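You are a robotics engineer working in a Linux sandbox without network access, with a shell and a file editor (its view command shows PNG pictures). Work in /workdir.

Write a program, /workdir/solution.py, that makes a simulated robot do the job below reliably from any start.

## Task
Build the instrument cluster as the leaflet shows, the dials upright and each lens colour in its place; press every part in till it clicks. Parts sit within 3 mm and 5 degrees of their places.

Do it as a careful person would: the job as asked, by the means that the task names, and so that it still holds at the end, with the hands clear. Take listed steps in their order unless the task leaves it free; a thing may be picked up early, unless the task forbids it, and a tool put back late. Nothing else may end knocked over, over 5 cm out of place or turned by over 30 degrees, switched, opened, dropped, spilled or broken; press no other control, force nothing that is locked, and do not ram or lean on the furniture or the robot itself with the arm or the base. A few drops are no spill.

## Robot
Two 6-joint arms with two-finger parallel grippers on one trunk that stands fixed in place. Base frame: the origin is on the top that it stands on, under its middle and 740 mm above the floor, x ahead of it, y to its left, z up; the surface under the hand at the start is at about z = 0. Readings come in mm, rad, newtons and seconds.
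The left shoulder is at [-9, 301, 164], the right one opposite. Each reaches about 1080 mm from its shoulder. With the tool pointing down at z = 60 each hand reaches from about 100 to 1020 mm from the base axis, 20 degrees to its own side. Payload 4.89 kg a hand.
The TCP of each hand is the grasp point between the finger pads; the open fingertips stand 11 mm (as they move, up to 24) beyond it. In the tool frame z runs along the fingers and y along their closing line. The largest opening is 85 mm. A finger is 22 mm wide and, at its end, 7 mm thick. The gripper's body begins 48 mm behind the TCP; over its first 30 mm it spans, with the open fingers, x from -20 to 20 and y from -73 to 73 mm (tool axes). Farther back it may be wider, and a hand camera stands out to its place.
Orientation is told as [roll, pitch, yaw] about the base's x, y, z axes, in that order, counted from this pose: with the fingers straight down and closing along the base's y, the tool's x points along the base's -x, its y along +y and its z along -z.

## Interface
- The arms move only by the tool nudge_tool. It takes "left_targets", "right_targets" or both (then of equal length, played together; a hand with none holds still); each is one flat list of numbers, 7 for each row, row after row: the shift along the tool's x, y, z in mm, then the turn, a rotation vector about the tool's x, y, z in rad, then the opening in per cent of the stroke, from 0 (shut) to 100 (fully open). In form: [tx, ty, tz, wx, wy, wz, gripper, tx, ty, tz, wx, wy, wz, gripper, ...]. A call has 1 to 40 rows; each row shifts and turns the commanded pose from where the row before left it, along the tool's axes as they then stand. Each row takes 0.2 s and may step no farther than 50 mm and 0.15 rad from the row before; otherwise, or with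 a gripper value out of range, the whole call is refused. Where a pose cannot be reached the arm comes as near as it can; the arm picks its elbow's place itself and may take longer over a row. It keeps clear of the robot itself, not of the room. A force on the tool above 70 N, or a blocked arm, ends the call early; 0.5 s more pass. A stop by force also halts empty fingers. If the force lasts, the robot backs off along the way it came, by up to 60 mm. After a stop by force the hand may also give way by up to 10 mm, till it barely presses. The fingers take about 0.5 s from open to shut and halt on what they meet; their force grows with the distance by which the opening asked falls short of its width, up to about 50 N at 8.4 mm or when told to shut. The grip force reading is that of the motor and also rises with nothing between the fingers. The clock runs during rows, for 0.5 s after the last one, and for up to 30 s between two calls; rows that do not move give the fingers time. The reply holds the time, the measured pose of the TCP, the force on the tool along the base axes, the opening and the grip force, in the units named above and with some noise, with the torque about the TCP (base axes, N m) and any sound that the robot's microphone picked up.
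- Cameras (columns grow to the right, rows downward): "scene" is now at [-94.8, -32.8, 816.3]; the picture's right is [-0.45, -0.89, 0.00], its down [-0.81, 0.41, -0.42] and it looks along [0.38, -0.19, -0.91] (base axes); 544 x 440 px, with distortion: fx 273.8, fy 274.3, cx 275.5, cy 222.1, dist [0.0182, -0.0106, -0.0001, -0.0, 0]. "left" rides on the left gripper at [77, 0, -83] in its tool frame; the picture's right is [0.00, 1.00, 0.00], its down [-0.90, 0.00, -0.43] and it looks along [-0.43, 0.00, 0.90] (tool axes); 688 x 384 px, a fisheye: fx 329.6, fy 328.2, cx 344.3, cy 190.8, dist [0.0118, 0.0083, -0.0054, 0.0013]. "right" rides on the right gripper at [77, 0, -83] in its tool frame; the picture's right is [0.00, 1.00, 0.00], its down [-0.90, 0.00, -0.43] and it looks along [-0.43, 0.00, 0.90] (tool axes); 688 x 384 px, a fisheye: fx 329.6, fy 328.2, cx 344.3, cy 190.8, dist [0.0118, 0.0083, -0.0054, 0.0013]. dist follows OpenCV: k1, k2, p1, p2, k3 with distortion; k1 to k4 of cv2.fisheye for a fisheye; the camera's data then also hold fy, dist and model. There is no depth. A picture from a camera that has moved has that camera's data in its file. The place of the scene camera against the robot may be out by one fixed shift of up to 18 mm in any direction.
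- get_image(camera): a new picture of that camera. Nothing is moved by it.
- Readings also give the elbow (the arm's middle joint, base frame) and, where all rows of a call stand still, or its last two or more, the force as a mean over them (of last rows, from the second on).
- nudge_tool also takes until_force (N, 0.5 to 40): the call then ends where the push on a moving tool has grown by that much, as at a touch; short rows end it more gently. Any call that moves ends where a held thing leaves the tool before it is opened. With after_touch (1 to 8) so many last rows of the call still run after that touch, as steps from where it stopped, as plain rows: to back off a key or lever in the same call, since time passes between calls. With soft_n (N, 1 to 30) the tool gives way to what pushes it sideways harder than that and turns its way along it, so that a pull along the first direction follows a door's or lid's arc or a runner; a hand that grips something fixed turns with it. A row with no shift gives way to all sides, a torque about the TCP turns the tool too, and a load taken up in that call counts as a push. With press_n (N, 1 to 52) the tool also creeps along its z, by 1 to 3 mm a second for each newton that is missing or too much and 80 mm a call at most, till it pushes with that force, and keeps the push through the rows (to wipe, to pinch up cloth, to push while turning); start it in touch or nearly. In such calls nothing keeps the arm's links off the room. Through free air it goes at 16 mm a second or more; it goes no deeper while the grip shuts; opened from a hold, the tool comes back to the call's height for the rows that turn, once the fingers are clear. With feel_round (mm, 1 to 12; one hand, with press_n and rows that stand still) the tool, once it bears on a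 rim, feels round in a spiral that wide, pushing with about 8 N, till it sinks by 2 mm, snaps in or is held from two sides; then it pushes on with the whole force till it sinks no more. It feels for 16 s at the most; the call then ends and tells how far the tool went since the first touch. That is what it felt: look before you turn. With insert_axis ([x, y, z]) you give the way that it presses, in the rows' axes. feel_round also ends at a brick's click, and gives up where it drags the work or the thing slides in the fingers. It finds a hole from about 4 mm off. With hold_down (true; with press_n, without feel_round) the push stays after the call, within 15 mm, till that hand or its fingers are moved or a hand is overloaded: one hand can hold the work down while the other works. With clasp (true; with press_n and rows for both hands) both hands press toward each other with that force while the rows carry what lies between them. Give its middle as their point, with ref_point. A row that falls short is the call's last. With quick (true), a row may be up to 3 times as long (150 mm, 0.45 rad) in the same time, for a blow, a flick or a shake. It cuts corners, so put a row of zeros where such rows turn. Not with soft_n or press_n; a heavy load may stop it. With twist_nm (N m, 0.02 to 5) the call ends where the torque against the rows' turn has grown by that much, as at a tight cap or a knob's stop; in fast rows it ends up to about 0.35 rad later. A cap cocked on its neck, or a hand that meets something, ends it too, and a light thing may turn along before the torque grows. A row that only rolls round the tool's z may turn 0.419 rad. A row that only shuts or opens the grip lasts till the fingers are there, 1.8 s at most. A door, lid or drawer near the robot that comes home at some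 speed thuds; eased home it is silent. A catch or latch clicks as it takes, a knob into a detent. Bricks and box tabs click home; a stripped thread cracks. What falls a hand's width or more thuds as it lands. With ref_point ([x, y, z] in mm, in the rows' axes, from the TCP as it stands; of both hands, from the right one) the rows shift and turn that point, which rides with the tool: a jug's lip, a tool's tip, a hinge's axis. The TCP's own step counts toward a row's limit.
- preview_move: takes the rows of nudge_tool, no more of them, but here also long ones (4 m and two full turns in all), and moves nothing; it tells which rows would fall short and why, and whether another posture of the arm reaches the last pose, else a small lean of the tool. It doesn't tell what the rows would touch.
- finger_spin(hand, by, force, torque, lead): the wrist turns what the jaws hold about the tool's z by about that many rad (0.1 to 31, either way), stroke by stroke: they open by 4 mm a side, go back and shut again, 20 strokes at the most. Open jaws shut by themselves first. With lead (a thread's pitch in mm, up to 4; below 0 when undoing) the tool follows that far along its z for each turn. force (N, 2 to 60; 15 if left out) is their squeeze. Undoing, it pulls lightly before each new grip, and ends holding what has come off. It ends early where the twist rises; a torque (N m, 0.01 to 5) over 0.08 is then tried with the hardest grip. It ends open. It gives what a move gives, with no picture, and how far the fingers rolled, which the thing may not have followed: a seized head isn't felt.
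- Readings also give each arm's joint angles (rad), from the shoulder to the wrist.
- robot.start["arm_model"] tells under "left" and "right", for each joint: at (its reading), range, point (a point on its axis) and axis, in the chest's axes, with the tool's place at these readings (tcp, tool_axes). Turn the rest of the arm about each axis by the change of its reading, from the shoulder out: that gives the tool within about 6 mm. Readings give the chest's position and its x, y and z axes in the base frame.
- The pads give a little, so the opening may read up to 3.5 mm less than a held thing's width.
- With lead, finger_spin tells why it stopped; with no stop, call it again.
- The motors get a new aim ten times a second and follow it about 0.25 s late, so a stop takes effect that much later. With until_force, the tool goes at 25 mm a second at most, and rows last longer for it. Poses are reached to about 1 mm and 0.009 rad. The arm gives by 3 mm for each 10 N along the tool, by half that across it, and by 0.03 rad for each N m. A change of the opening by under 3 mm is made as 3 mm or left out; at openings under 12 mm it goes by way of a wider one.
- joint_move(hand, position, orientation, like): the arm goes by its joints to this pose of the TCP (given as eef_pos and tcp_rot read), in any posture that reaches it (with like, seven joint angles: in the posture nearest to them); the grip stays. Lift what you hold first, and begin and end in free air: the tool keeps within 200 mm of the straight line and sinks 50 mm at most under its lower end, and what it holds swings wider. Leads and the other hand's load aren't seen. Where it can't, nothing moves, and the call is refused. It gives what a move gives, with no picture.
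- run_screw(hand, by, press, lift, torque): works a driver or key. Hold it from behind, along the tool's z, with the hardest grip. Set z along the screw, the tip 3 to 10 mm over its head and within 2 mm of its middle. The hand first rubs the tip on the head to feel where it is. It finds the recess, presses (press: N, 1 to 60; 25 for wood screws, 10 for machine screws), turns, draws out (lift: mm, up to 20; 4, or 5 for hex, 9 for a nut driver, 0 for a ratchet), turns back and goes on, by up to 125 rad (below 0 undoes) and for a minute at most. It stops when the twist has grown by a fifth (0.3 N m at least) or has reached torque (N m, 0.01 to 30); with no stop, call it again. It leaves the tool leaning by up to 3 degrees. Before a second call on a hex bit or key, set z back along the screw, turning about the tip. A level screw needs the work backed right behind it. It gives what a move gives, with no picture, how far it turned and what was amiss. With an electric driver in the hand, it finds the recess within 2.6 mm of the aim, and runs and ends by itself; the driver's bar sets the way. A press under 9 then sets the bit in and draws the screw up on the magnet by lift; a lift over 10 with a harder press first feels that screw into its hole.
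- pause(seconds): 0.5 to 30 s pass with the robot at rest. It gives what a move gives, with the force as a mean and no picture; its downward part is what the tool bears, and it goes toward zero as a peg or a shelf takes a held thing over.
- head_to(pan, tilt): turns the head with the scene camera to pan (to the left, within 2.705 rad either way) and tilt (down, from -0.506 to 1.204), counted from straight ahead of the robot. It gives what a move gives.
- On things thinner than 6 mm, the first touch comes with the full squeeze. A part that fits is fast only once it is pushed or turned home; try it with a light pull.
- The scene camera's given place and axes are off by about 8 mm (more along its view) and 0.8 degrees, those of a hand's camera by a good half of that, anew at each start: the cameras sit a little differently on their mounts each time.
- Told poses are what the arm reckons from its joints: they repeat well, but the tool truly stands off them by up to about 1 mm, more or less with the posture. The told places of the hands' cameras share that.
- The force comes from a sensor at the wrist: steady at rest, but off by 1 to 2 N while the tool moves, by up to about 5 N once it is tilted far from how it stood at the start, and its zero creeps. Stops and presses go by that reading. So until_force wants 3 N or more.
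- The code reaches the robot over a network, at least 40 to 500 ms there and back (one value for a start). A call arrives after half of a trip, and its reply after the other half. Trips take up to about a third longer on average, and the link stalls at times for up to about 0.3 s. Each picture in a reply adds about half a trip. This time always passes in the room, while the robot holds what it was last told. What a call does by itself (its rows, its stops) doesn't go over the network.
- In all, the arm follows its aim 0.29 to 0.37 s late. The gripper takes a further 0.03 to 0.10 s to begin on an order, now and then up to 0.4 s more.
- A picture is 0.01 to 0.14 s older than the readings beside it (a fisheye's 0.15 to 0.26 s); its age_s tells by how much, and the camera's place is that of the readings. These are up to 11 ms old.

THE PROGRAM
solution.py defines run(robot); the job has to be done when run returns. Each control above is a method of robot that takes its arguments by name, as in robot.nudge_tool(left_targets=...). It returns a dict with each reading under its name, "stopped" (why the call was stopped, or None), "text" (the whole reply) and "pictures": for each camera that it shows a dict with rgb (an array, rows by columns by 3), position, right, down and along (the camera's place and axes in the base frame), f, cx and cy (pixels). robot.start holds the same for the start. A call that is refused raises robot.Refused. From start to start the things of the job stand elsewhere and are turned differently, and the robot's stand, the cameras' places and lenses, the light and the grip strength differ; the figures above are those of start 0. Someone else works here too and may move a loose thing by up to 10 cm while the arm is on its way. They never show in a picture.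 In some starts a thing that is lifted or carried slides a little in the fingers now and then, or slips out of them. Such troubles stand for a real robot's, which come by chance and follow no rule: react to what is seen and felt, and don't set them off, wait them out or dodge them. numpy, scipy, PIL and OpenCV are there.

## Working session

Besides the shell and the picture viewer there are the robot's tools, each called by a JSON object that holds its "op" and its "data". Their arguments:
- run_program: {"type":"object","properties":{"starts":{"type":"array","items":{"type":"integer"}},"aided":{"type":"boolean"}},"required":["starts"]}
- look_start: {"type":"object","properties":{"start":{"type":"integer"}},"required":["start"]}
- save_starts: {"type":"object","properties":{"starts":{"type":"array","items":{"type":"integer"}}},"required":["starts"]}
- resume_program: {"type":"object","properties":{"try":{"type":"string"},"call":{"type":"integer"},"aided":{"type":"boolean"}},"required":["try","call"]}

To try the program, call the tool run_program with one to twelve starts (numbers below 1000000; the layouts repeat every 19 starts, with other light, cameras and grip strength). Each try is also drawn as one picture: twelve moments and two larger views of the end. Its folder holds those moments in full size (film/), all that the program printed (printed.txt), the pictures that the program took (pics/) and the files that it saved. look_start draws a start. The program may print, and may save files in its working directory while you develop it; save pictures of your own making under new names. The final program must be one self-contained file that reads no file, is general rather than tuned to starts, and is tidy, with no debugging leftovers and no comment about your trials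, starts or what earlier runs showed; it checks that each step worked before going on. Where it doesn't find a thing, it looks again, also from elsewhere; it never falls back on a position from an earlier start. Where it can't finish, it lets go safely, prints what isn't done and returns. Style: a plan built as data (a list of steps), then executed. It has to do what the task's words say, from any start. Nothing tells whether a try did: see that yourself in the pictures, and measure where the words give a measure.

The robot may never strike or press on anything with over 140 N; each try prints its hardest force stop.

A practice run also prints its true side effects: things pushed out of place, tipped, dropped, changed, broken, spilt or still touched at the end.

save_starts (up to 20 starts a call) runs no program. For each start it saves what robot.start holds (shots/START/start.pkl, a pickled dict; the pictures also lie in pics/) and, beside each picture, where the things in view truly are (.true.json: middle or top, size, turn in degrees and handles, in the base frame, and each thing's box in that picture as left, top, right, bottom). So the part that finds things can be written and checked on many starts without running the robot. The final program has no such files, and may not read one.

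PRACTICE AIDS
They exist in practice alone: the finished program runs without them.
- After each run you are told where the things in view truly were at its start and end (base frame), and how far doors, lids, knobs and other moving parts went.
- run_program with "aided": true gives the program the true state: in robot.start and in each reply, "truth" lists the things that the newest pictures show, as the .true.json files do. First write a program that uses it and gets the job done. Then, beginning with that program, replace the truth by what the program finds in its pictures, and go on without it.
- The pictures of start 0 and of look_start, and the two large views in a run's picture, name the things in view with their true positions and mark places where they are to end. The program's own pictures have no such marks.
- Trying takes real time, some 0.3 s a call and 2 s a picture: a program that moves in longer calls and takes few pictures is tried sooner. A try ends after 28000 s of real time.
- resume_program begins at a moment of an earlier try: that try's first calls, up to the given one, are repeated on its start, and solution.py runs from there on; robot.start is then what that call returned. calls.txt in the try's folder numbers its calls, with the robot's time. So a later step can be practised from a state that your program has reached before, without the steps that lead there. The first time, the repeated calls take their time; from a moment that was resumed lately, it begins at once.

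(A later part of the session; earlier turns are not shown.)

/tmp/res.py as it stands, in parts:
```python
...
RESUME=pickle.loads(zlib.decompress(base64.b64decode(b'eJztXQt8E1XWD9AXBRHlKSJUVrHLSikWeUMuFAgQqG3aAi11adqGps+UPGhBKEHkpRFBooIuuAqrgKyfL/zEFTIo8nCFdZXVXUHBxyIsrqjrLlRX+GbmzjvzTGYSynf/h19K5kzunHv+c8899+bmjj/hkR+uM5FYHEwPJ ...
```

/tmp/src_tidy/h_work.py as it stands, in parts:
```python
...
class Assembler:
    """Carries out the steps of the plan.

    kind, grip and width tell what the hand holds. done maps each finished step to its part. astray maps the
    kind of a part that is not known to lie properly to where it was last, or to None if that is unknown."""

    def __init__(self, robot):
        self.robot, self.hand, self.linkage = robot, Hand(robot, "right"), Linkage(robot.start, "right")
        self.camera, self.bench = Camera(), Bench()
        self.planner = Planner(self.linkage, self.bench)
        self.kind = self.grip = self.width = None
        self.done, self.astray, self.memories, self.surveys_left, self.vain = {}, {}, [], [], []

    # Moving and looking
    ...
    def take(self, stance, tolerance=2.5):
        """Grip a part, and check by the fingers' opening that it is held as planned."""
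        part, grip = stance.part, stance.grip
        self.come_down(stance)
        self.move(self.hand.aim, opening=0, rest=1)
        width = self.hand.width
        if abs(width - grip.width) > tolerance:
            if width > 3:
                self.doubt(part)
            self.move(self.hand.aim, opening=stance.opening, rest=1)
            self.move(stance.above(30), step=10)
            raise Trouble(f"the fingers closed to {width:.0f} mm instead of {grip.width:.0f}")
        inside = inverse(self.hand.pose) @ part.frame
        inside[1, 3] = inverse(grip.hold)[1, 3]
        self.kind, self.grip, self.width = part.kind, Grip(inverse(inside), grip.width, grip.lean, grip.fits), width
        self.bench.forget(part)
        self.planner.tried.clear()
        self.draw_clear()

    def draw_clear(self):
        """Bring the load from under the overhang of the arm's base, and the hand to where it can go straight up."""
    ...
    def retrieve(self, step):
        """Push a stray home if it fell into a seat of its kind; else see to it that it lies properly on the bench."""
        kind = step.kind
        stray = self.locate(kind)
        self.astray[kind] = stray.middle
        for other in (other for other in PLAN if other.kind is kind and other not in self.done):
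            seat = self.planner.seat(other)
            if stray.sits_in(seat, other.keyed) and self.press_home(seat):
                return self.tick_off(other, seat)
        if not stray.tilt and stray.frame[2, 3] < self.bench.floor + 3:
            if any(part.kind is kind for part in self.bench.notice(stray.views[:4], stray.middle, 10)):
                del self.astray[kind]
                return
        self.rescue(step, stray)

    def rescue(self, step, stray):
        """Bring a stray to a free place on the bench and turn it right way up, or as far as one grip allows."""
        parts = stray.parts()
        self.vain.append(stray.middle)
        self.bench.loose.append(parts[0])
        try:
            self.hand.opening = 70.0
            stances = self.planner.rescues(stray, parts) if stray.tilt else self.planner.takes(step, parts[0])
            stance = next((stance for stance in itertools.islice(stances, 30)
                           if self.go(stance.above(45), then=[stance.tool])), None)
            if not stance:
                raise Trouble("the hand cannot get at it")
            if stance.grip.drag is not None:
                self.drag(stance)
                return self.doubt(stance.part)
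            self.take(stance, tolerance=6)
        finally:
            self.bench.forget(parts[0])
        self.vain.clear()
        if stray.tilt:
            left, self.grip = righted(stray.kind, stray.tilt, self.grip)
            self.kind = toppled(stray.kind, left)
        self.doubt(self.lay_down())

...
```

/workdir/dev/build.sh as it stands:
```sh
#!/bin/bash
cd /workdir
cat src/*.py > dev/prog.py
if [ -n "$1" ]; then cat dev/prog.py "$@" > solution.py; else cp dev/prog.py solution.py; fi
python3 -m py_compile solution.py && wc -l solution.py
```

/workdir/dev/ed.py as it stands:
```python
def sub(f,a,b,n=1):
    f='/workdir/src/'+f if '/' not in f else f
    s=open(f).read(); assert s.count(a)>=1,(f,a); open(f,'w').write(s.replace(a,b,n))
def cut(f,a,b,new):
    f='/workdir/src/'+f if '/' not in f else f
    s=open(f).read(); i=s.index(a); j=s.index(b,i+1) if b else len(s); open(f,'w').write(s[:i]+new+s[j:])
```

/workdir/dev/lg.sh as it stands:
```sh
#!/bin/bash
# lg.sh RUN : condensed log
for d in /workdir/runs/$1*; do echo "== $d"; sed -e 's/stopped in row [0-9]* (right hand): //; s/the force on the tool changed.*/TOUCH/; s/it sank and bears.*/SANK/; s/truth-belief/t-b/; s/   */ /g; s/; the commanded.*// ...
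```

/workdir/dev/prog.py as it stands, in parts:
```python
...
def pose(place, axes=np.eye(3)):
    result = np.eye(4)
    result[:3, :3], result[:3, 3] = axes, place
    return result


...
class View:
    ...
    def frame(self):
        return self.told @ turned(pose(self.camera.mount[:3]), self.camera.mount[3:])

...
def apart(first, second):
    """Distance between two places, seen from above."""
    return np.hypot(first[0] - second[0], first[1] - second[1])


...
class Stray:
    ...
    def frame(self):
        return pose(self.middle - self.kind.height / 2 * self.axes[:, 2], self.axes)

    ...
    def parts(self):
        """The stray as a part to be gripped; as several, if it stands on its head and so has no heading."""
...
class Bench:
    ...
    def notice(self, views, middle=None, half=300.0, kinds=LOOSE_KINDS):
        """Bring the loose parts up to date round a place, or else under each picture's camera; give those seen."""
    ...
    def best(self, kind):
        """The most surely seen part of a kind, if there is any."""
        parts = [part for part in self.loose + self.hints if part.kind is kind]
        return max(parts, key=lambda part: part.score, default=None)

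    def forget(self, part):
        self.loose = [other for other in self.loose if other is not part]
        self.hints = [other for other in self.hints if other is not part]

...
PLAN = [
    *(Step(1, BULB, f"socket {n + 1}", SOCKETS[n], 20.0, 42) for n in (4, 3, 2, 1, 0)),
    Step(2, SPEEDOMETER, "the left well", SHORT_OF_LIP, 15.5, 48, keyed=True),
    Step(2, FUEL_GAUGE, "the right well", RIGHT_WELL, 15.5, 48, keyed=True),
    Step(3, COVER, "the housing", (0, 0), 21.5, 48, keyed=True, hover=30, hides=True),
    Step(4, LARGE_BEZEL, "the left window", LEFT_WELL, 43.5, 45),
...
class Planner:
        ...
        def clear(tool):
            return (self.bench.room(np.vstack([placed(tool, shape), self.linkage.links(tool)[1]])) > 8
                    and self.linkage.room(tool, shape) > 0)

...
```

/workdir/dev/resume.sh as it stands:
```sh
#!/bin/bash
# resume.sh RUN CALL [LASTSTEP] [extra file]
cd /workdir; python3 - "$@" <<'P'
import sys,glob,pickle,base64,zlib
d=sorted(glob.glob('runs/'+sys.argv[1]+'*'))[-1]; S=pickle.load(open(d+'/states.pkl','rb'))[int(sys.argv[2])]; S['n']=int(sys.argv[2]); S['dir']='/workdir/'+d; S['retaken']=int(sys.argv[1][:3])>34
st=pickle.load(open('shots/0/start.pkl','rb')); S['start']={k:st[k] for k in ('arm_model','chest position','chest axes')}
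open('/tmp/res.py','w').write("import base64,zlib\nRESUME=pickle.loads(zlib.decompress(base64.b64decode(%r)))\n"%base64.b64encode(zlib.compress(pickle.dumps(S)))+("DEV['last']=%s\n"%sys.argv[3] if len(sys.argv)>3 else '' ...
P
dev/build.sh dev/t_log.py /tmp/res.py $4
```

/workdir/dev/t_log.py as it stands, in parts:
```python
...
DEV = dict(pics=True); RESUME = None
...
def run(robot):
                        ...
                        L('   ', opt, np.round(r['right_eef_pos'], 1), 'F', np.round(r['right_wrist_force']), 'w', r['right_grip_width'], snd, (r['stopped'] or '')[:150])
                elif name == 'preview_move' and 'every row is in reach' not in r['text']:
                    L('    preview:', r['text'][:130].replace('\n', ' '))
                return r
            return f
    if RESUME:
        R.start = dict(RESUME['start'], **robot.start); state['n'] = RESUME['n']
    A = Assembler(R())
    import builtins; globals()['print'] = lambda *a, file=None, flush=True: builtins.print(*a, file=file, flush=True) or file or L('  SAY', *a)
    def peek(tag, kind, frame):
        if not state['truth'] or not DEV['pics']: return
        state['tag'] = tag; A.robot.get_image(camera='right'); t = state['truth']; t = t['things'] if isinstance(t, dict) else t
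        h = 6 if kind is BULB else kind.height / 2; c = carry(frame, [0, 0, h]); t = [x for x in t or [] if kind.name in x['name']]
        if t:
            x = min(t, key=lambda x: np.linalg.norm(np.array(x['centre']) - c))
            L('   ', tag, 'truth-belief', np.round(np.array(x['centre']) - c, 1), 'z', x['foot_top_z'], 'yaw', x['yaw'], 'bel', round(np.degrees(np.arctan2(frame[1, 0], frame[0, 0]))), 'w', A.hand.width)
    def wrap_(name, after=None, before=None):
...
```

View /workdir/pics/a.png

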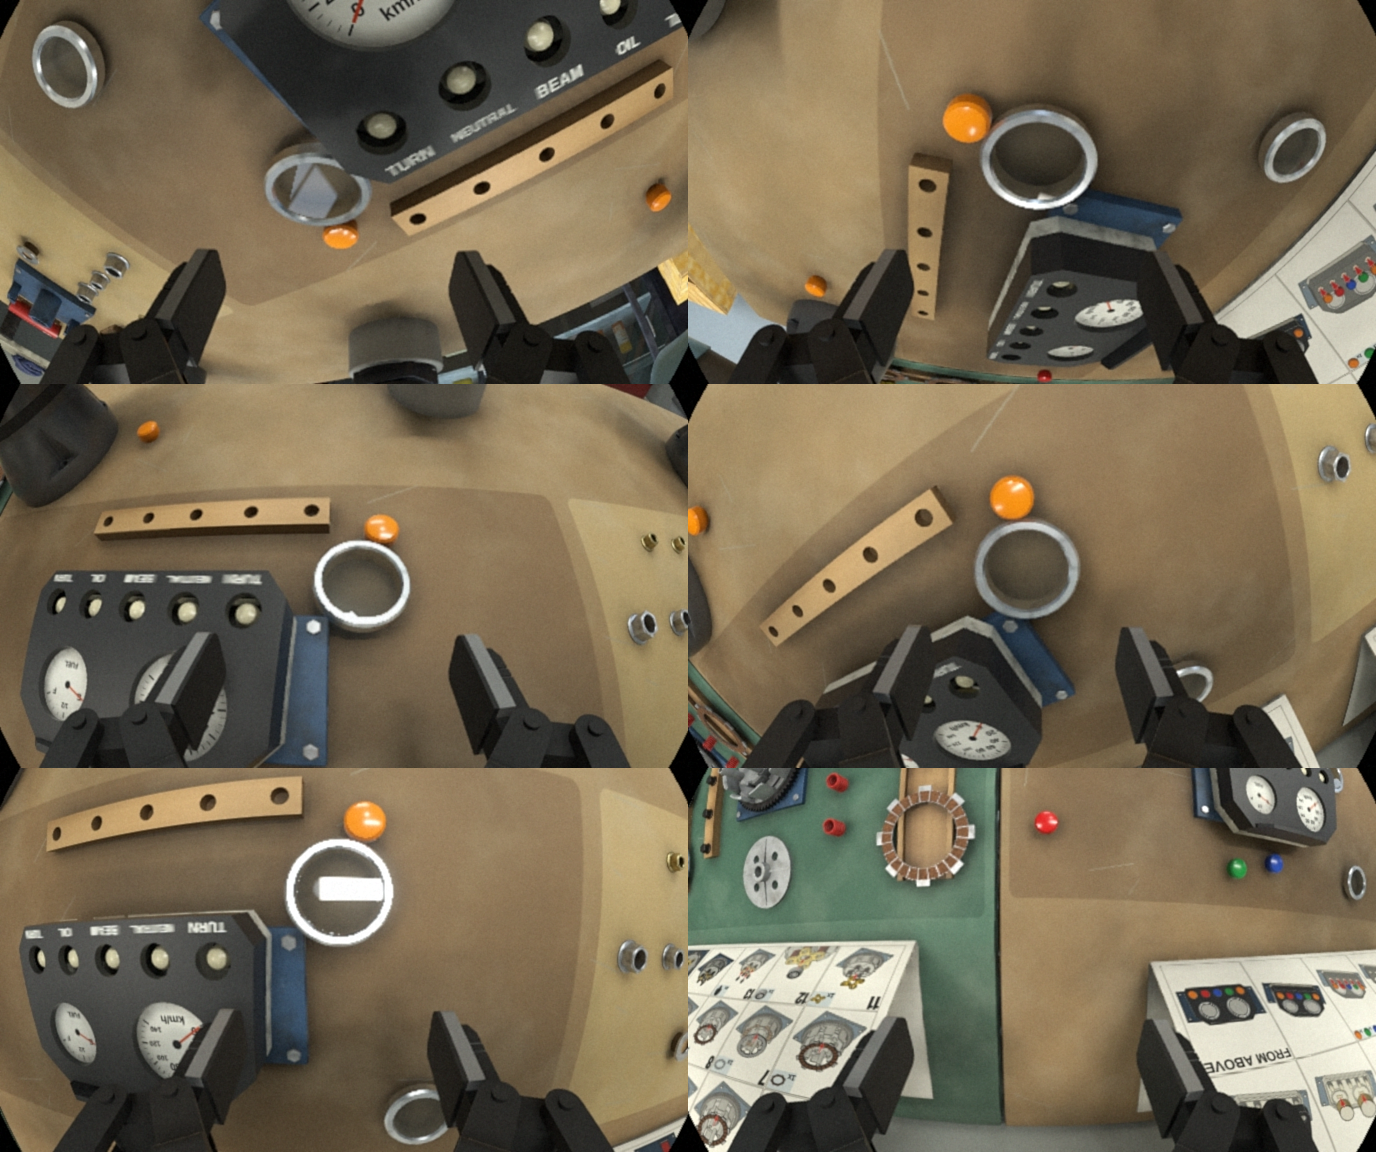

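```bash
cd /workdir/dev; python3 - <<'E'
from ed import *
sub('h_work.py','''        if not stray.tilt and stray.frame[2, 3] < self.bench.floor + 3:
            if any(part.kind is kind for part in self.bench.notice(stray.views[:4], stray.middle, 10)):
                del self.astray[kind]
                return
        self.rescue(step, stray)
''','''        untried = all(apart(stray.middle, place) > 5 for place in self.vain)
        self.vain.append(stray.middle)
        if untried and not stray.tilt and stray.frame[2, 3] < self.bench.floor + 2:
            if any(part.kind is kind for part in self.bench.notice(stray.views[:4], stray.middle, 10)):
                del self.astray[kind]
                return
        self.rescue(step, stray)
''',1)
sub('h_work.py','''        parts = stray.parts()
        self.vain.append(stray.middle)
''','''        parts = stray.parts()
''',1)
sub('h_work.py','''        self.vain.clear()
        if stray.tilt:''','''        if stray.tilt:''',1)
sub('h_work.py','''        self.planner.tried.clear()
        self.draw_clear()''','''        self.planner.tried, self.vain = [], []
        self.draw_clear()''',1)
sub('h_work.py','''    kind of a part that is not known to lie properly to where it was last, or to None if that is unknown."""''',
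'''    kind of a part that is not known to lie properly to where it was last, or to None if that is unknown.
    vain lists the places where such a part was gone for since something was last gripped."""''',1)
E
grep -h LOCATED ../runs/0[3-6]*/log.txt | grep "tilt 0 " | awk '{print}' | sed -E 's/.*LOCATED ([a-z ]+) \[ *([-0-9.]+) +([-0-9.]+) +([-0-9.]+) *\] axis (\[[^]]*\]).*centre.: (\[[^]]*\]).*tilt.: ([0-9]+).*/\1 \4 \5 \6 \7/' | sort | uniq | head -70
```

```text
 181   297   LOCATED bulb [ 389.3 -511.3    7.4] yaw -80 tilt 0 misfit 0.86 TRUE {'centre': [390.0, -512.0, 6.0], 'yaw': 10.0, 'tilt': 90, 'foot_top_z': [0.0, 13.0]} cpu 64
 279   502   LOCATED bulb [425.2 -80.5   7.3] yaw -149 tilt 0 misfit 0.29 TRUE {'centre': [425.0, -81.0, 6.0], 'yaw': -58.0, 'tilt': 90, 'foot_top_z': [-2.0, 15.0]} cpu 71
 363   654   LOCATED speedometer [ 238.4 -184.5   14.2] yaw 210 tilt 0 misfit 0.11 TRUE {'centre': [241.0, -185.0, 13.0], 'yaw': -109.0, 'tilt': 0, 'foot_top_z': [0.0, 26.0]} cpu 77
 389   783   LOCATED small bezel [ 164.6 -188.9    6.8] yaw 42 tilt 0 misfit 0.54 TRUE {'centre': [164.0, -189.0, 7.0], 'yaw': -72.0, 'tilt': 180, 'foot_top_z': [0.0, 14.0]} cpu 26
 461   908   LOCATED small bezel [ 164.7 -188.9    6.7] yaw 135 tilt 0 misfit 0.55 TRUE {'centre': [164.0, -189.0, 7.0], 'yaw': -72.0, 'tilt': 180, 'foot_top_z': [0.0, 14.0]} cpu 53
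 533  1033   LOCATED small bezel [ 165.4 -188.9    6.8] yaw -89 tilt 0 misfit 0.53 TRUE {'centre': [165.0, -189.0, 7.0], 'yaw': -72.0, 'tilt': 180, 'foot_top_z': [0.0, 14.0]} cpu 78
 581  1044   LOCATED speedometer [ 434.9 -100.2   14. ] yaw -70 tilt 0 misfit 0.11 TRUE {'centre': [436.0, -102.0, 13.0], 'yaw': -127.0, 'tilt': 0, 'foot_top_z': [0.0, 26.0]} cpu 153
 604  1157   LOCATED small bezel [ 165.3 -191.6    6.8] yaw 125 tilt 0 misfit 0.54 TRUE {'centre': [165.0, -189.0, 7.0], 'yaw': -72.0, 'tilt': 180, 'foot_top_z': [0.0, 14.0]} cpu 104
 676  1279   LOCATED small bezel [ 165.6 -191.6    6.8] yaw 0 tilt 0 misfit 0.59 TRUE {'centre': [165.0, -192.0, 7.0], 'yaw': -73.0, 'tilt': 180, 'foot_top_z': [0.0, 14.0]} cpu 126
 701  1256   LOCATED fuel gauge [ 453.8 -118.    14. ] yaw -43 tilt 0 misfit 0.22 TRUE {'centre': [455.0, -119.0, 13.0], 'yaw': -132.0, 'tilt': 0, 'foot_top_z': [0.0, 26.0]} cpu 189
 748  1406   LOCATED small bezel [ 166.2 -191.9    6.8] yaw 0 tilt 0 misfit 0.55 TRUE {'centre': [166.0, -192.0, 7.0], 'yaw': -73.0, 'tilt': 180, 'foot_top_z': [0.0, 14.0]} cpu 149
 884  1875   LOCATED bulb [ 534.1 -219.    36.9] yaw -94 tilt 0 misfit 0.51 TRUE {'centre': [340.0, -215.0, 22.0], 'yaw': -84.0, 'tilt': 90, 'foot_top_z': [15.0, 30.0]} cpu 296
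 961  2032   LOCATED bulb [ 534.4 -219.9   36.4] yaw -93 tilt 0 misfit 0.51 TRUE {'centre': [340.0, -215.0, 22.0], 'yaw': -84.0, 'tilt': 90, 'foot_top_z': [15.0, 30.0]} cpu 325
 993  1662   LOCATED cover [ 287.  -417.6   33.4] yaw -1 tilt 0 misfit 0.92 TRUE {'centre': [293.0, -414.0, 45.0], 'yaw': -94.0, 'tilt': 3, 'foot_top_z': [21.0, 70.0]} cpu 279
1089  1811   LOCATED cover [ 287.5 -412.6   35.7] yaw -1 tilt 0 misfit 0.79 TRUE {'centre': [293.0, -414.0, 45.0], 'yaw': -94.0, 'tilt': 3, 'foot_top_z': [21.0, 70.0]} cpu 320
1189  1973   LOCATED cover [ 287.6 -417.    34.4] yaw -1 tilt 0 misfit 0.93 TRUE {'centre': [293.0, -414.0, 45.0], 'yaw': -94.0, 'tilt': 3, 'foot_top_z': [21.0, 70.0]} cpu 352
1286  2123   LOCATED cover [ 286.9 -416.9   32.9] yaw -1 tilt 0 misfit 0.94 TRUE {'centre': [294.0, -414.0, 45.0], 'yaw': -94.0, 'tilt': 3, 'foot_top_z': [21.0, 70.0]} cpu 382
1304  2170   LOCATED speedometer [ 331.  -155.7   14.1] yaw 114 tilt 0 misfit 0.10 TRUE {'centre': [332.0, -154.0, 13.0], 'yaw': -5.0, 'tilt': 0, 'foot_top_z': [0.0, 26.0]} cpu 421
1385  2261   LOCATED cover [ 289.  -412.6   38.8] yaw -2 tilt 0 misfit 0.80 TRUE {'centre': [293.0, -415.0, 45.0], 'yaw': -95.0, 'tilt': 3, 'foot_top_z': [21.0, 69.0]} cpu 432
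1534  2569   LOCATED fuel gauge [ 422.3 -343.5   14. ] yaw -168 tilt 0 misfit 0.28 TRUE {'centre': [425.0, -345.0, 13.0], 'yaw': -120.0, 'tilt': 0, 'foot_top_z': [0.0, 26.0]} cpu 502
2723  4675   LOCATED red lens [ 401.2 -480.1    9. ] yaw 48 tilt 0 misfit 0.33 TRUE {'centre': [401.0, -481.0, 8.0], 'yaw': 40.0, 'tilt': 0, 'foot_top_z': [0.0, 16.0]} cpu 840
3273  5699   LOCATED blue lens [ 380.6 -540.5    8.8] yaw -133 tilt 0 misfit 0.71 TRUE {'centre': [380.0, -541.0, 8.0], 'yaw': 47.0, 'tilt': 0, 'foot_top_z': [0.0, 16.0]} cpu 970
3388  5908   LOCATED blue lens [ 392.1 -460.3    8.9] yaw -179 tilt 0 misfit 0.67 TRUE {'centre': [392.0, -461.0, 8.0], 'yaw': 85.0, 'tilt': 0, 'foot_top_z': [0.0, 16.0]} cpu 1001
bulb 6.9 [-0.96  0.27  0.04] [347.0, -385.0, 6.0] 90
bulb 6.9 [0.99 0.11 0.  ] [259.0, -289.0, 6.0] 90
bulb 7.7 [-0.66  0.71  0.24] [134.0, -356.0, 6.0] 90
bulb 7.8 [-0.58 -0.8  -0.15] [176.0, -281.0, 6.0] 90
cover 20.8 [0.87 0.5  0.  ] [321.0, 21.0, 20.0] 0
cover 20.9 [0.48 0.88 0.  ] [400.0, -400.0, 20.0] 0
cover 21.5 [ 0.01 -1.    0.  ] [160.0, -81.0, 20.0] 0
cover 21.5 [ 0.06 -1.   -0.02] [162.0, -83.0, 20.0] 0
cover 21.6 [0.5  0.87 0.  ] [321.0, -18.0, 20.0] 0
cover 25.9 [ 0.87 -0.49 -0.03] [294.0, -396.0, 25.0] 3
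cover 26.4 [-0.13 -0.98  0.12] [258.0, -107.0, 26.0] 7
cover 27. [-0.12 -0.99  0.12] [268.0, -108.0, 26.0] 7
cover 36.7 [ 0.96 -0.27  0.08] [253.0, -69.0, 35.0] 9
cover 42.1 [ 0.86 -0.3  -0.42] [340.0, -225.0, 40.0] 24
cover 42.8 [ 0.94  0.33 -0.02] [317.0, -311.0, 41.0] 16
cover 45.8 [ 1.   -0.03 -0.07] [296.0, -213.0, 45.0] 5
fuel gauge 13.2 [0. 0. 1.] [440.0, 101.0, 13.0] 0
fuel gauge 13.2 [0. 0. 1.] [440.0, 12.0, 13.0] 0
fuel gauge 13.2 [0. 0. 1.] [461.0, -404.0, 13.0] 0
fuel gauge 32.8 [ 0.15 -0.04  0.99] [354.0, -297.0, 33.0] 9
large bezel 10. [-0.08  0.07  0.99] [227.0, -84.0, 9.0] 6
large bezel 10. [-0.08  0.08  0.99] [227.0, -84.0, 9.0] 6
large bezel 8. [0. 0. 1.] [117.0, -26.0, 7.0] 0
large bezel 9.5 [-0.08  0.08  0.99] [227.0, -84.0, 9.0] 6
orange lens 7.6 [ 0.   -0.04  1.  ] [460.0, -281.0, 8.0] 0
orange lens 7.9 [-0.04  0.    1.  ] [17.0, -188.0, 8.0] 0
orange lens 8.2 [0. 0. 1.] [340.0, 19.0, 8.0] 0
red lens 8.2 [-0.04  0.    1.  ] [383.0, -494.0, 8.0] 0
red lens 8.2 [-0.04  0.    1.  ] [434.0, -245.0, 8.0] 0
red lens 8.2 [-0.04 -0.04  1.  ] [270.0, 44.0, 8.0] 0
red lens 8.5 [-0.04 -0.04  1.  ] [397.0, -659.0, 8.0] 0
red lens 8.6 [-0.04 -0.04  1.  ] [434.0, -245.0, 8.0] 0
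small bezel 7.7 [0. 0. 1.] [256.0, 79.0, 7.0] 0
small bezel 7.7 [0. 0. 1.] [414.0, -86.0, 7.0] 0
small bezel 7.8 [0. 0. 1.] [470.0, 23.0, 7.0] 0
speedometer 13. [0. 0. 1.] [338.0, -21.0, 13.0] 0
speedometer 13. [0.04 0.   1.  ] [139.0, 15.0, 13.0] 0
speedometer 13.2 [0.04 0.   1.  ] [129.0, -213.0, 13.0] 0
speedometer 14. [-0.04  0.    1.  ] [424.0, -17.0, 13.0] 0
speedometer 33.9 [-0.16 -0.07  0.98] [306.0, -168.0, 34.0] 11
```

```bash
cd /workdir; dev/resume.sh 065_start152 492 10
```

```text
2145 solution.py
```

{"op": "resume_program", "data": {"try": "065_start152", "call": 492, "aided": true}}

```text
start 152: the program ran to its end; ended at 1196 s after 257 calls; force stops 0; side effects: none; picture: runs/066_start152/film.png
truly, at the start (base frame, mm): warning bulb middle [368.0, 99.0, 6.0], turned -45.0 degrees; warning bulb middle [354.0, -319.0, 6.0], turned 156.0 degrees; warning bulb middle [412.0, -371.0, 6.0], turned 52.0 degrees; warning bulb middle [448.0, -488.0, 6.0], turned -88.0 degrees; warning bulb middle [399.0, -438.0, 6.0], turned 173.0 degrees; speedometer middle [99.0, -220.0, 13.0], turned 104.0 degrees; fuel gauge middle [254.0, -45.0, 13.0], turned -24.0 degrees; cluster cover middle [224.0, -412.0, 20.0], turned -90.0 degrees; large bezel middle [138.0, -1.0, 7.0], turned -162.0 degrees; small bezel middle [372.0, -30.0, 7.0], turned -131.0 degrees; orange lens middle [189.0, -70.0, 8.0], turned 28.0 degrees; green lens middle [381.0, -257.0, 8.0], turned -155.0 degrees; blue lens middle [369.0, -201.0, 8.0], turned 49.0 degrees; red lens middle [350.0, -465.0, 8.0], turned 76.0 degrees; orange lens middle [59.0, -290.0, 8.0], turned -147.0 degrees; leaflet middle [572.0, -141.0, 133.0], turned -87.0 degrees
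truly, at the end (base frame, mm): warning bulb middle [257.0, -237.0, 32.0], turned 59.0 degrees; warning bulb middle [257.0, -269.0, 32.0], turned 60.0 degrees; warning bulb middle [257.0, -173.0, 32.0], turned -14.0 degrees; warning bulb middle [257.0, -205.0, 32.0], turned 59.0 degrees; warning bulb middle [257.0, -141.0, 32.0], turned -74.0 degrees; speedometer middle [306.0, -170.0, 29.0], turned -88.0 degrees; fuel gauge middle [306.0, -247.0, 29.0], turned -90.0 degrees; cluster cover middle [289.0, -205.0, 42.0], turned -90.0 degrees; large bezel middle [304.0, -170.0, 50.0], turned 136.0 degrees; small bezel middle [304.0, -247.0, 50.0], turned -143.0 degrees; orange lens middle [163.0, -86.0, 8.0], turned 53.0 degrees; green lens middle [381.0, -257.0, 8.0], turned -155.0 degrees; blue lens middle [369.0, -201.0, 8.0], turned 49.0 degrees; red lens middle [350.0, -465.0, 8.0], turned 76.0 degrees; orange lens middle [59.0, -290.0, 8.0], turned -147.0 degrees; leaflet middle [572.0, -141.0, 133.0], turned -87.0 degrees
The large bezel for the left window: stopped in row 26 (right hand): the held thing left the tool; the commanded pose is now the measured one.
calls 749 clock 1196.0 cpu 75
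```

```bash
cd /workdir; dev/lg.sh 066_start152 | cut -c1-220
```

```text
== /workdir/runs/066_start152
 492 0 STEP large bezel the left window
 496 780 take at [138 -1 1] az-210 lean-0.15 w58 fit1 edge0 room5.0 free40 score 0.94
 500 786 down miss [0.3 0.3 0. ] large bezel free40
 502 788 gripped 58.0
 504 794 {} [ 278.4 -124.1 86.6] F [ 0. -1. 2.] w 0.8 [] the held thing left the tool
 504 794 SAY The large bezel for the left window: the held thing left the tool
 506 795 LOCATE large bezel cpu 3
 506 795 SEARCH large bezel
 583 915 LOCATED large bezel [208.2 -48.2 7.8] axis [ 0. 0. -1.] tilt 180 score 3.9 TRUE {'centre': [208.0, -48.0, 7.0], 'yaw': -32.0, 'tilt': 180, 'foot_top_z': [0.0, 14.0]} cpu 34
 585 925 rescue at [208 -48 1] az45 lean1.08 w58 fit1 edge0 room5.0 free40
 588 929 down miss [-0.1 -0.3 0.6] large bezel free40
 590 931 gripped 58.0
 598 945 {'until_force': 5} [231.6 15.6 30.7] F [ 2. -2. -0.] w 58.0 [] TOUCH
 598 945 lowered at [240 0 1] az-60 lean0.00 w58 fit0 edge0 room5.0 free40 miss [ 0.2 0.8 -0.6]
 598 945 release miss [ 0.2 0.6 -0.5] F [ 2. -2. -0.]
 601 947 RETRIEVED large bezel True
 601 947 LOCATE large bezel cpu 37
 625 984 SEARCH large bezel
 706 1122 LOCATED large bezel [234.6 29.1 7.8] axis [0. 0. 1.] tilt 0 score 3.5 TRUE {'centre': [235.0, 29.0, 7.0], 'yaw': 180.0, 'tilt': 0, 'foot_top_z': [0.0, 14.0]} cpu 71
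 706 1122 RETRIEVED large bezel False
 710 1132 take at [235 29 1] az59 lean0.00 w58 fit1 edge0 room5.0 free40 score 1.00
 713 1138 down miss [-0.6 0.3 0.9] large bezel free40
 715 1140 gripped 58.0
 719 1148 {'until_force': 5} [ 304.7 -169.9 71.5] F [ 1. -1. 2.] w 58.0 [] TOUCH
 719 1148 lowered at [ 304 -170 44] az14 lean0.00 w58 fit1 edge0 room5.0 free40 miss [0.3 0.2 0.9]
 720 1155 {'press_n': 45, 'feel_round': 4} [ 304.5 -170.2 68.9] F [ 0. -1. 1.] w 58.0 ['heard: snap'] SANK
 721 1156 release miss [ 0.1 -0.1 -1.6] F [ 0. -2. 0.]
 724 1158 STEP small bezel the right window
 728 1162 take at [372 -30 1] az30 lean0.00 w48 fit1 edge0 room5.0 free40 score 0.95
 731 1167 down miss [-0.5 0.4 -0.1] small bezel free40
 733 1168 gripped 48.0
 742 1182 {'until_force': 5} [ 304.5 -246.9 75.2] F [ 0. -1. 1.] w 48.0 [] TOUCH
 742 1182 lowered at [ 304 -247 44] az15 lean0.00 w48 fit1 edge0 room4.4 free40 miss [0.4 0.1 3.7]
 743 1190 {'press_n': 45, 'feel_round': 4} [ 303.9 -247. 69.8] F [ 2. -0. -1.] w 47.6 ['heard: snap'] SANK
 744 1191 release miss [-0.1 -0.1 -1.7] F [ 1. -0. -2.]
 749 1196 SAY calls 749 clock 1196.0 cpu 75
```

```bash
cd /workdir; cat > dev/t_lost.py <<'E'
def setup(A):
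    A.hand.aim = A.hand.pose; k = PLAN[RESUME['step']].kind; A.bench.forget(A.bench.best(k)); A.astray[k] = None
DEV['setup'] = setup
E
dev/resume.sh 065_start152 492 9 dev/t_lost.py
```

```text
2148 solution.py
```

{"op": "resume_program", "data": {"try": "065_start152", "call": 506, "aided": true}}

```text
start 152: the program ran to its end; ended at 932 s after 89 calls; force stops 0; side effects: none; picture: runs/067_start152/film.png
truly, at the start (base frame, mm): warning bulb middle [368.0, 99.0, 6.0], turned -45.0 degrees; warning bulb middle [354.0, -319.0, 6.0], turned 156.0 degrees; warning bulb middle [412.0, -371.0, 6.0], turned 52.0 degrees; warning bulb middle [448.0, -488.0, 6.0], turned -88.0 degrees; warning bulb middle [399.0, -438.0, 6.0], turned 173.0 degrees; speedometer middle [99.0, -220.0, 13.0], turned 104.0 degrees; fuel gauge middle [254.0, -45.0, 13.0], turned -24.0 degrees; cluster cover middle [224.0, -412.0, 20.0], turned -90.0 degrees; large bezel middle [138.0, -1.0, 7.0], turned -162.0 degrees; small bezel middle [372.0, -30.0, 7.0], turned -131.0 degrees; orange lens middle [189.0, -70.0, 8.0], turned 28.0 degrees; green lens middle [381.0, -257.0, 8.0], turned -155.0 degrees; blue lens middle [369.0, -201.0, 8.0], turned 49.0 degrees; red lens middle [350.0, -465.0, 8.0], turned 76.0 degrees; orange lens middle [59.0, -290.0, 8.0], turned -147.0 degrees; leaflet middle [572.0, -141.0, 133.0], turned -87.0 degrees
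truly, at the end (base frame, mm): warning bulb middle [257.0, -237.0, 32.0], turned 59.0 degrees; warning bulb middle [257.0, -269.0, 32.0], turned 60.0 degrees; warning bulb middle [257.0, -173.0, 32.0], turned -14.0 degrees; warning bulb middle [257.0, -205.0, 32.0], turned 59.0 degrees; warning bulb middle [257.0, -141.0, 32.0], turned -74.0 degrees; speedometer middle [306.0, -170.0, 29.0], turned -88.0 degrees; fuel gauge middle [306.0, -247.0, 29.0], turned -90.0 degrees; cluster cover middle [289.0, -205.0, 42.0], turned -90.0 degrees; large bezel middle [304.0, -170.0, 50.0], turned 66.0 degrees; small bezel middle [372.0, -30.0, 7.0], turned -131.0 degrees; orange lens middle [189.0, -70.0, 8.0], turned 28.0 degrees; green lens middle [381.0, -257.0, 8.0], turned -155.0 degrees; blue lens middle [369.0, -201.0, 8.0], turned 49.0 degrees; red lens middle [350.0, -465.0, 8.0], turned 76.0 degrees; orange lens middle [59.0, -290.0, 8.0], turned -147.0 degrees; leaflet middle [572.0, -141.0, 133.0], turned -87.0 degrees
calls 581 clock 932.1 cpu 28
```

```bash
cd /workdir; dev/lg.sh 067_start152 | cut -c1-220
```

```text
== /workdir/runs/067_start152
 492 0 STEP large bezel the left window
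 492 0 LOCATE large bezel cpu 2
 492 0 SEARCH large bezel
 565 906 LOCATED large bezel [ 304.4 -170.1 52.2] axis [0. 0. 1.] tilt 0 score 1.4 TRUE {'centre': [305.0, -170.0, 51.0], 'yaw': 66.0, 'tilt': 0, 'foot_top_z': [44.0, 58.0]} cpu 28
 575 925 {'until_force': 5} [ 303.5 -169.9 79.8] F [ 0. -1. 2.] w 46.4 [] TOUCH
 575 925 lowered at [ 304 -170 44] DRAG[0. 0. 0.] az29 lean0.00 w46 fit0 edge0 room5.0 free40 miss [-0.7 0. -0. ]
 576 927 {'press_n': 31.2} [ 304.1 -169.8 78.2] F [-7. -5. 29.] w 46.0 ['heard: snap'] 
 577 928 {} [ 304.2 -169.8 78.5] F [ 0. -1. 2.] w 47.2 [] the held thing left the tool
 579 930 PRESS_HOME large bezel True
 579 930 RETRIEVED large bezel False
 581 932 SAY calls 581 clock 932.1 cpu 28
```

```bash
cd /workdir; for d in runs/04[5-9]_* runs/05*_* runs/06[0-5]_*; do [ -f $d/log.txt ] || continue; awk -v d=$(basename $d) '/STEP/{s=$1; n++; w=$0; sub(/.*STEP /,"",w)} /SAY.*(left the tool|slipped)/{print d, "step", n-1, "call", s, w, "at", $1}' $d/log.txt; done
```

```text
045_start88 step 5 call 235 speedometer the left well at 245
045_start88 step 7 call 402 cover the housing at 430
045_start93 step 5 call 251 speedometer the left well at 261
047_start95 step 7 call 284 cover the housing at 294
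047_start95 step 7 call 284 cover the housing at 462
051_start109 step 7 call 299 cover the housing at 311
054_start122 step 8 call 417 large bezel the left window at 429
056_start133 step 14 call 494 orange lens hole 5 at 518
063_start140 step 1 call 132 bulb socket 4 at 143
063_start146 step 12 call 469 orange lens hole 1 at 480
063_start146 step 12 call 469 orange lens hole 1 at 572
065_start152 step 5 call 276 speedometer the left well at 289
065_start152 step 8 call 492 large bezel the left window at 504
065_start155 step 7 call 313 cover the housing at 345
065_start155 step 7 call 313 cover the housing at 532
```

```bash
cd /workdir; cat dev/t_drop.py; cat dev/ls.sh
```

```text
def _drops(A):
    """open the fingers on purpose part way through some carries"""
    rng = np.random.default_rng(int(abs(A.hand.pose[:3, 3].sum() * 10) + abs(A.robot.start['chest position'][0] * 100) + DEV.get('seed', 0)))
    L = DEV['L']; pool = DEV.get('pool', range(15)); todo = set(rng.choice(list(pool), min(DEV.get('drops', 3), len(pool)), replace=False)); now = {}
    carry_out, go = A.carry_out, A.go
    def carrying(step):
        now['k'] = PLAN.index(step)
        try: carry_out(step)
        except Trouble as t:
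            L('GAVE UP', t); A.done[step] = A.bench.fixed[0]; A.astray.clear()
            if A.grip: A.withdraw(); A.grip = A.kind = None
    def going(goal, then=()):
        if A.grip and now.get('k') in todo and (A.grip.fits or rng.random() < 0.3):
            way = next(A.planner.ways(A.hand.aim, goal, A.shape(), True), None)
            if way and A.hand.can_go([*way, *then]):
                todo.remove(now['k']); mode = rng.random()
                upto = len(way) - rng.integers(0, 4) if mode < DEV.get('late', 0.5) else rng.integers(2, len(way))
                A.move(*way[:max(upto, 1)], step=20)
                if rng.random() < DEV.get('wild', 0.5):
                    A.move(shifted(A.hand.aim, rng.uniform(10, 45) * UP)); A.move(turned(A.hand.aim, np.r_[rng.normal(0, 0.2, 2), 0]))
                held = A.hand.aim @ inverse(A.grip.hold); L('  DROP', A.kind.name, 'from', held[:3, 3].round())
                A.hand.move(A.hand.aim, opening=A.grip.width + 10, rest=2); A.hand.move(shifted(A.hand.aim, 30 * UP)); A.hand.move(A.hand.aim, opening=0, rest=1)
                raise Trouble('the held thing left the tool')
        return go(goal, then)
    A.carry_out, A.go = carrying, going
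DEV['setup'] = _drops
#!/bin/bash
# ls.sh RUN : only the troubles
for d in /workdir/runs/$1*; do echo "== $d"; grep -E "DROP|LOCATED|SAY|GAVE|RETRIEVED.*False|limit|PRESS_HOME" $d/log.txt | sed -e "s/'foot_top_z'/z/; s/'centre'://; s/'//g; s/\.0\([],]\)/\1/g; s/   */ /g; s/; the commanded.*//; s/SAY The [a-z ]* for [a-z0-9 ]*:/ /; s/ cpu [0-9]*$//" | cut -c1-190; done
```

```bash
cd /workdir; cat > dev/t_drop2.py <<'E'
DEV.update(drops=3, late=0.25, wild=0.4, quiet=True)
E
python3 - <<'E'
import sys; sys.path.insert(0,'dev')
from ed import *
sub('/workdir/dev/t_drop.py',"rng = np.random.default_rng(int(abs(A.hand.pose[:3, 3].sum() * 10) + abs(A.robot.start['chest position'][0] * 100) + DEV.get('seed', 0)))","rng = np.random.default_rng(int(np.asarray(A.robot.start['pictures']['scene']['rgb']).sum()) if 'scene' in A.robot.start['pictures'] else None)")
sub('/workdir/dev/t_drop.py',"rng.uniform(10, 45)","rng.uniform(5, 25)")
sub('/workdir/dev/t_log.py',"builtins.print(*a, file=file, flush=True) or file","(None if DEV.get('quiet') and not file else builtins.print(*a, file=file, flush=True)) or file")
E
dev/build.sh dev/t_log.py dev/t_drop.py dev/t_drop2.py
```

```text
2171 solution.py
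```

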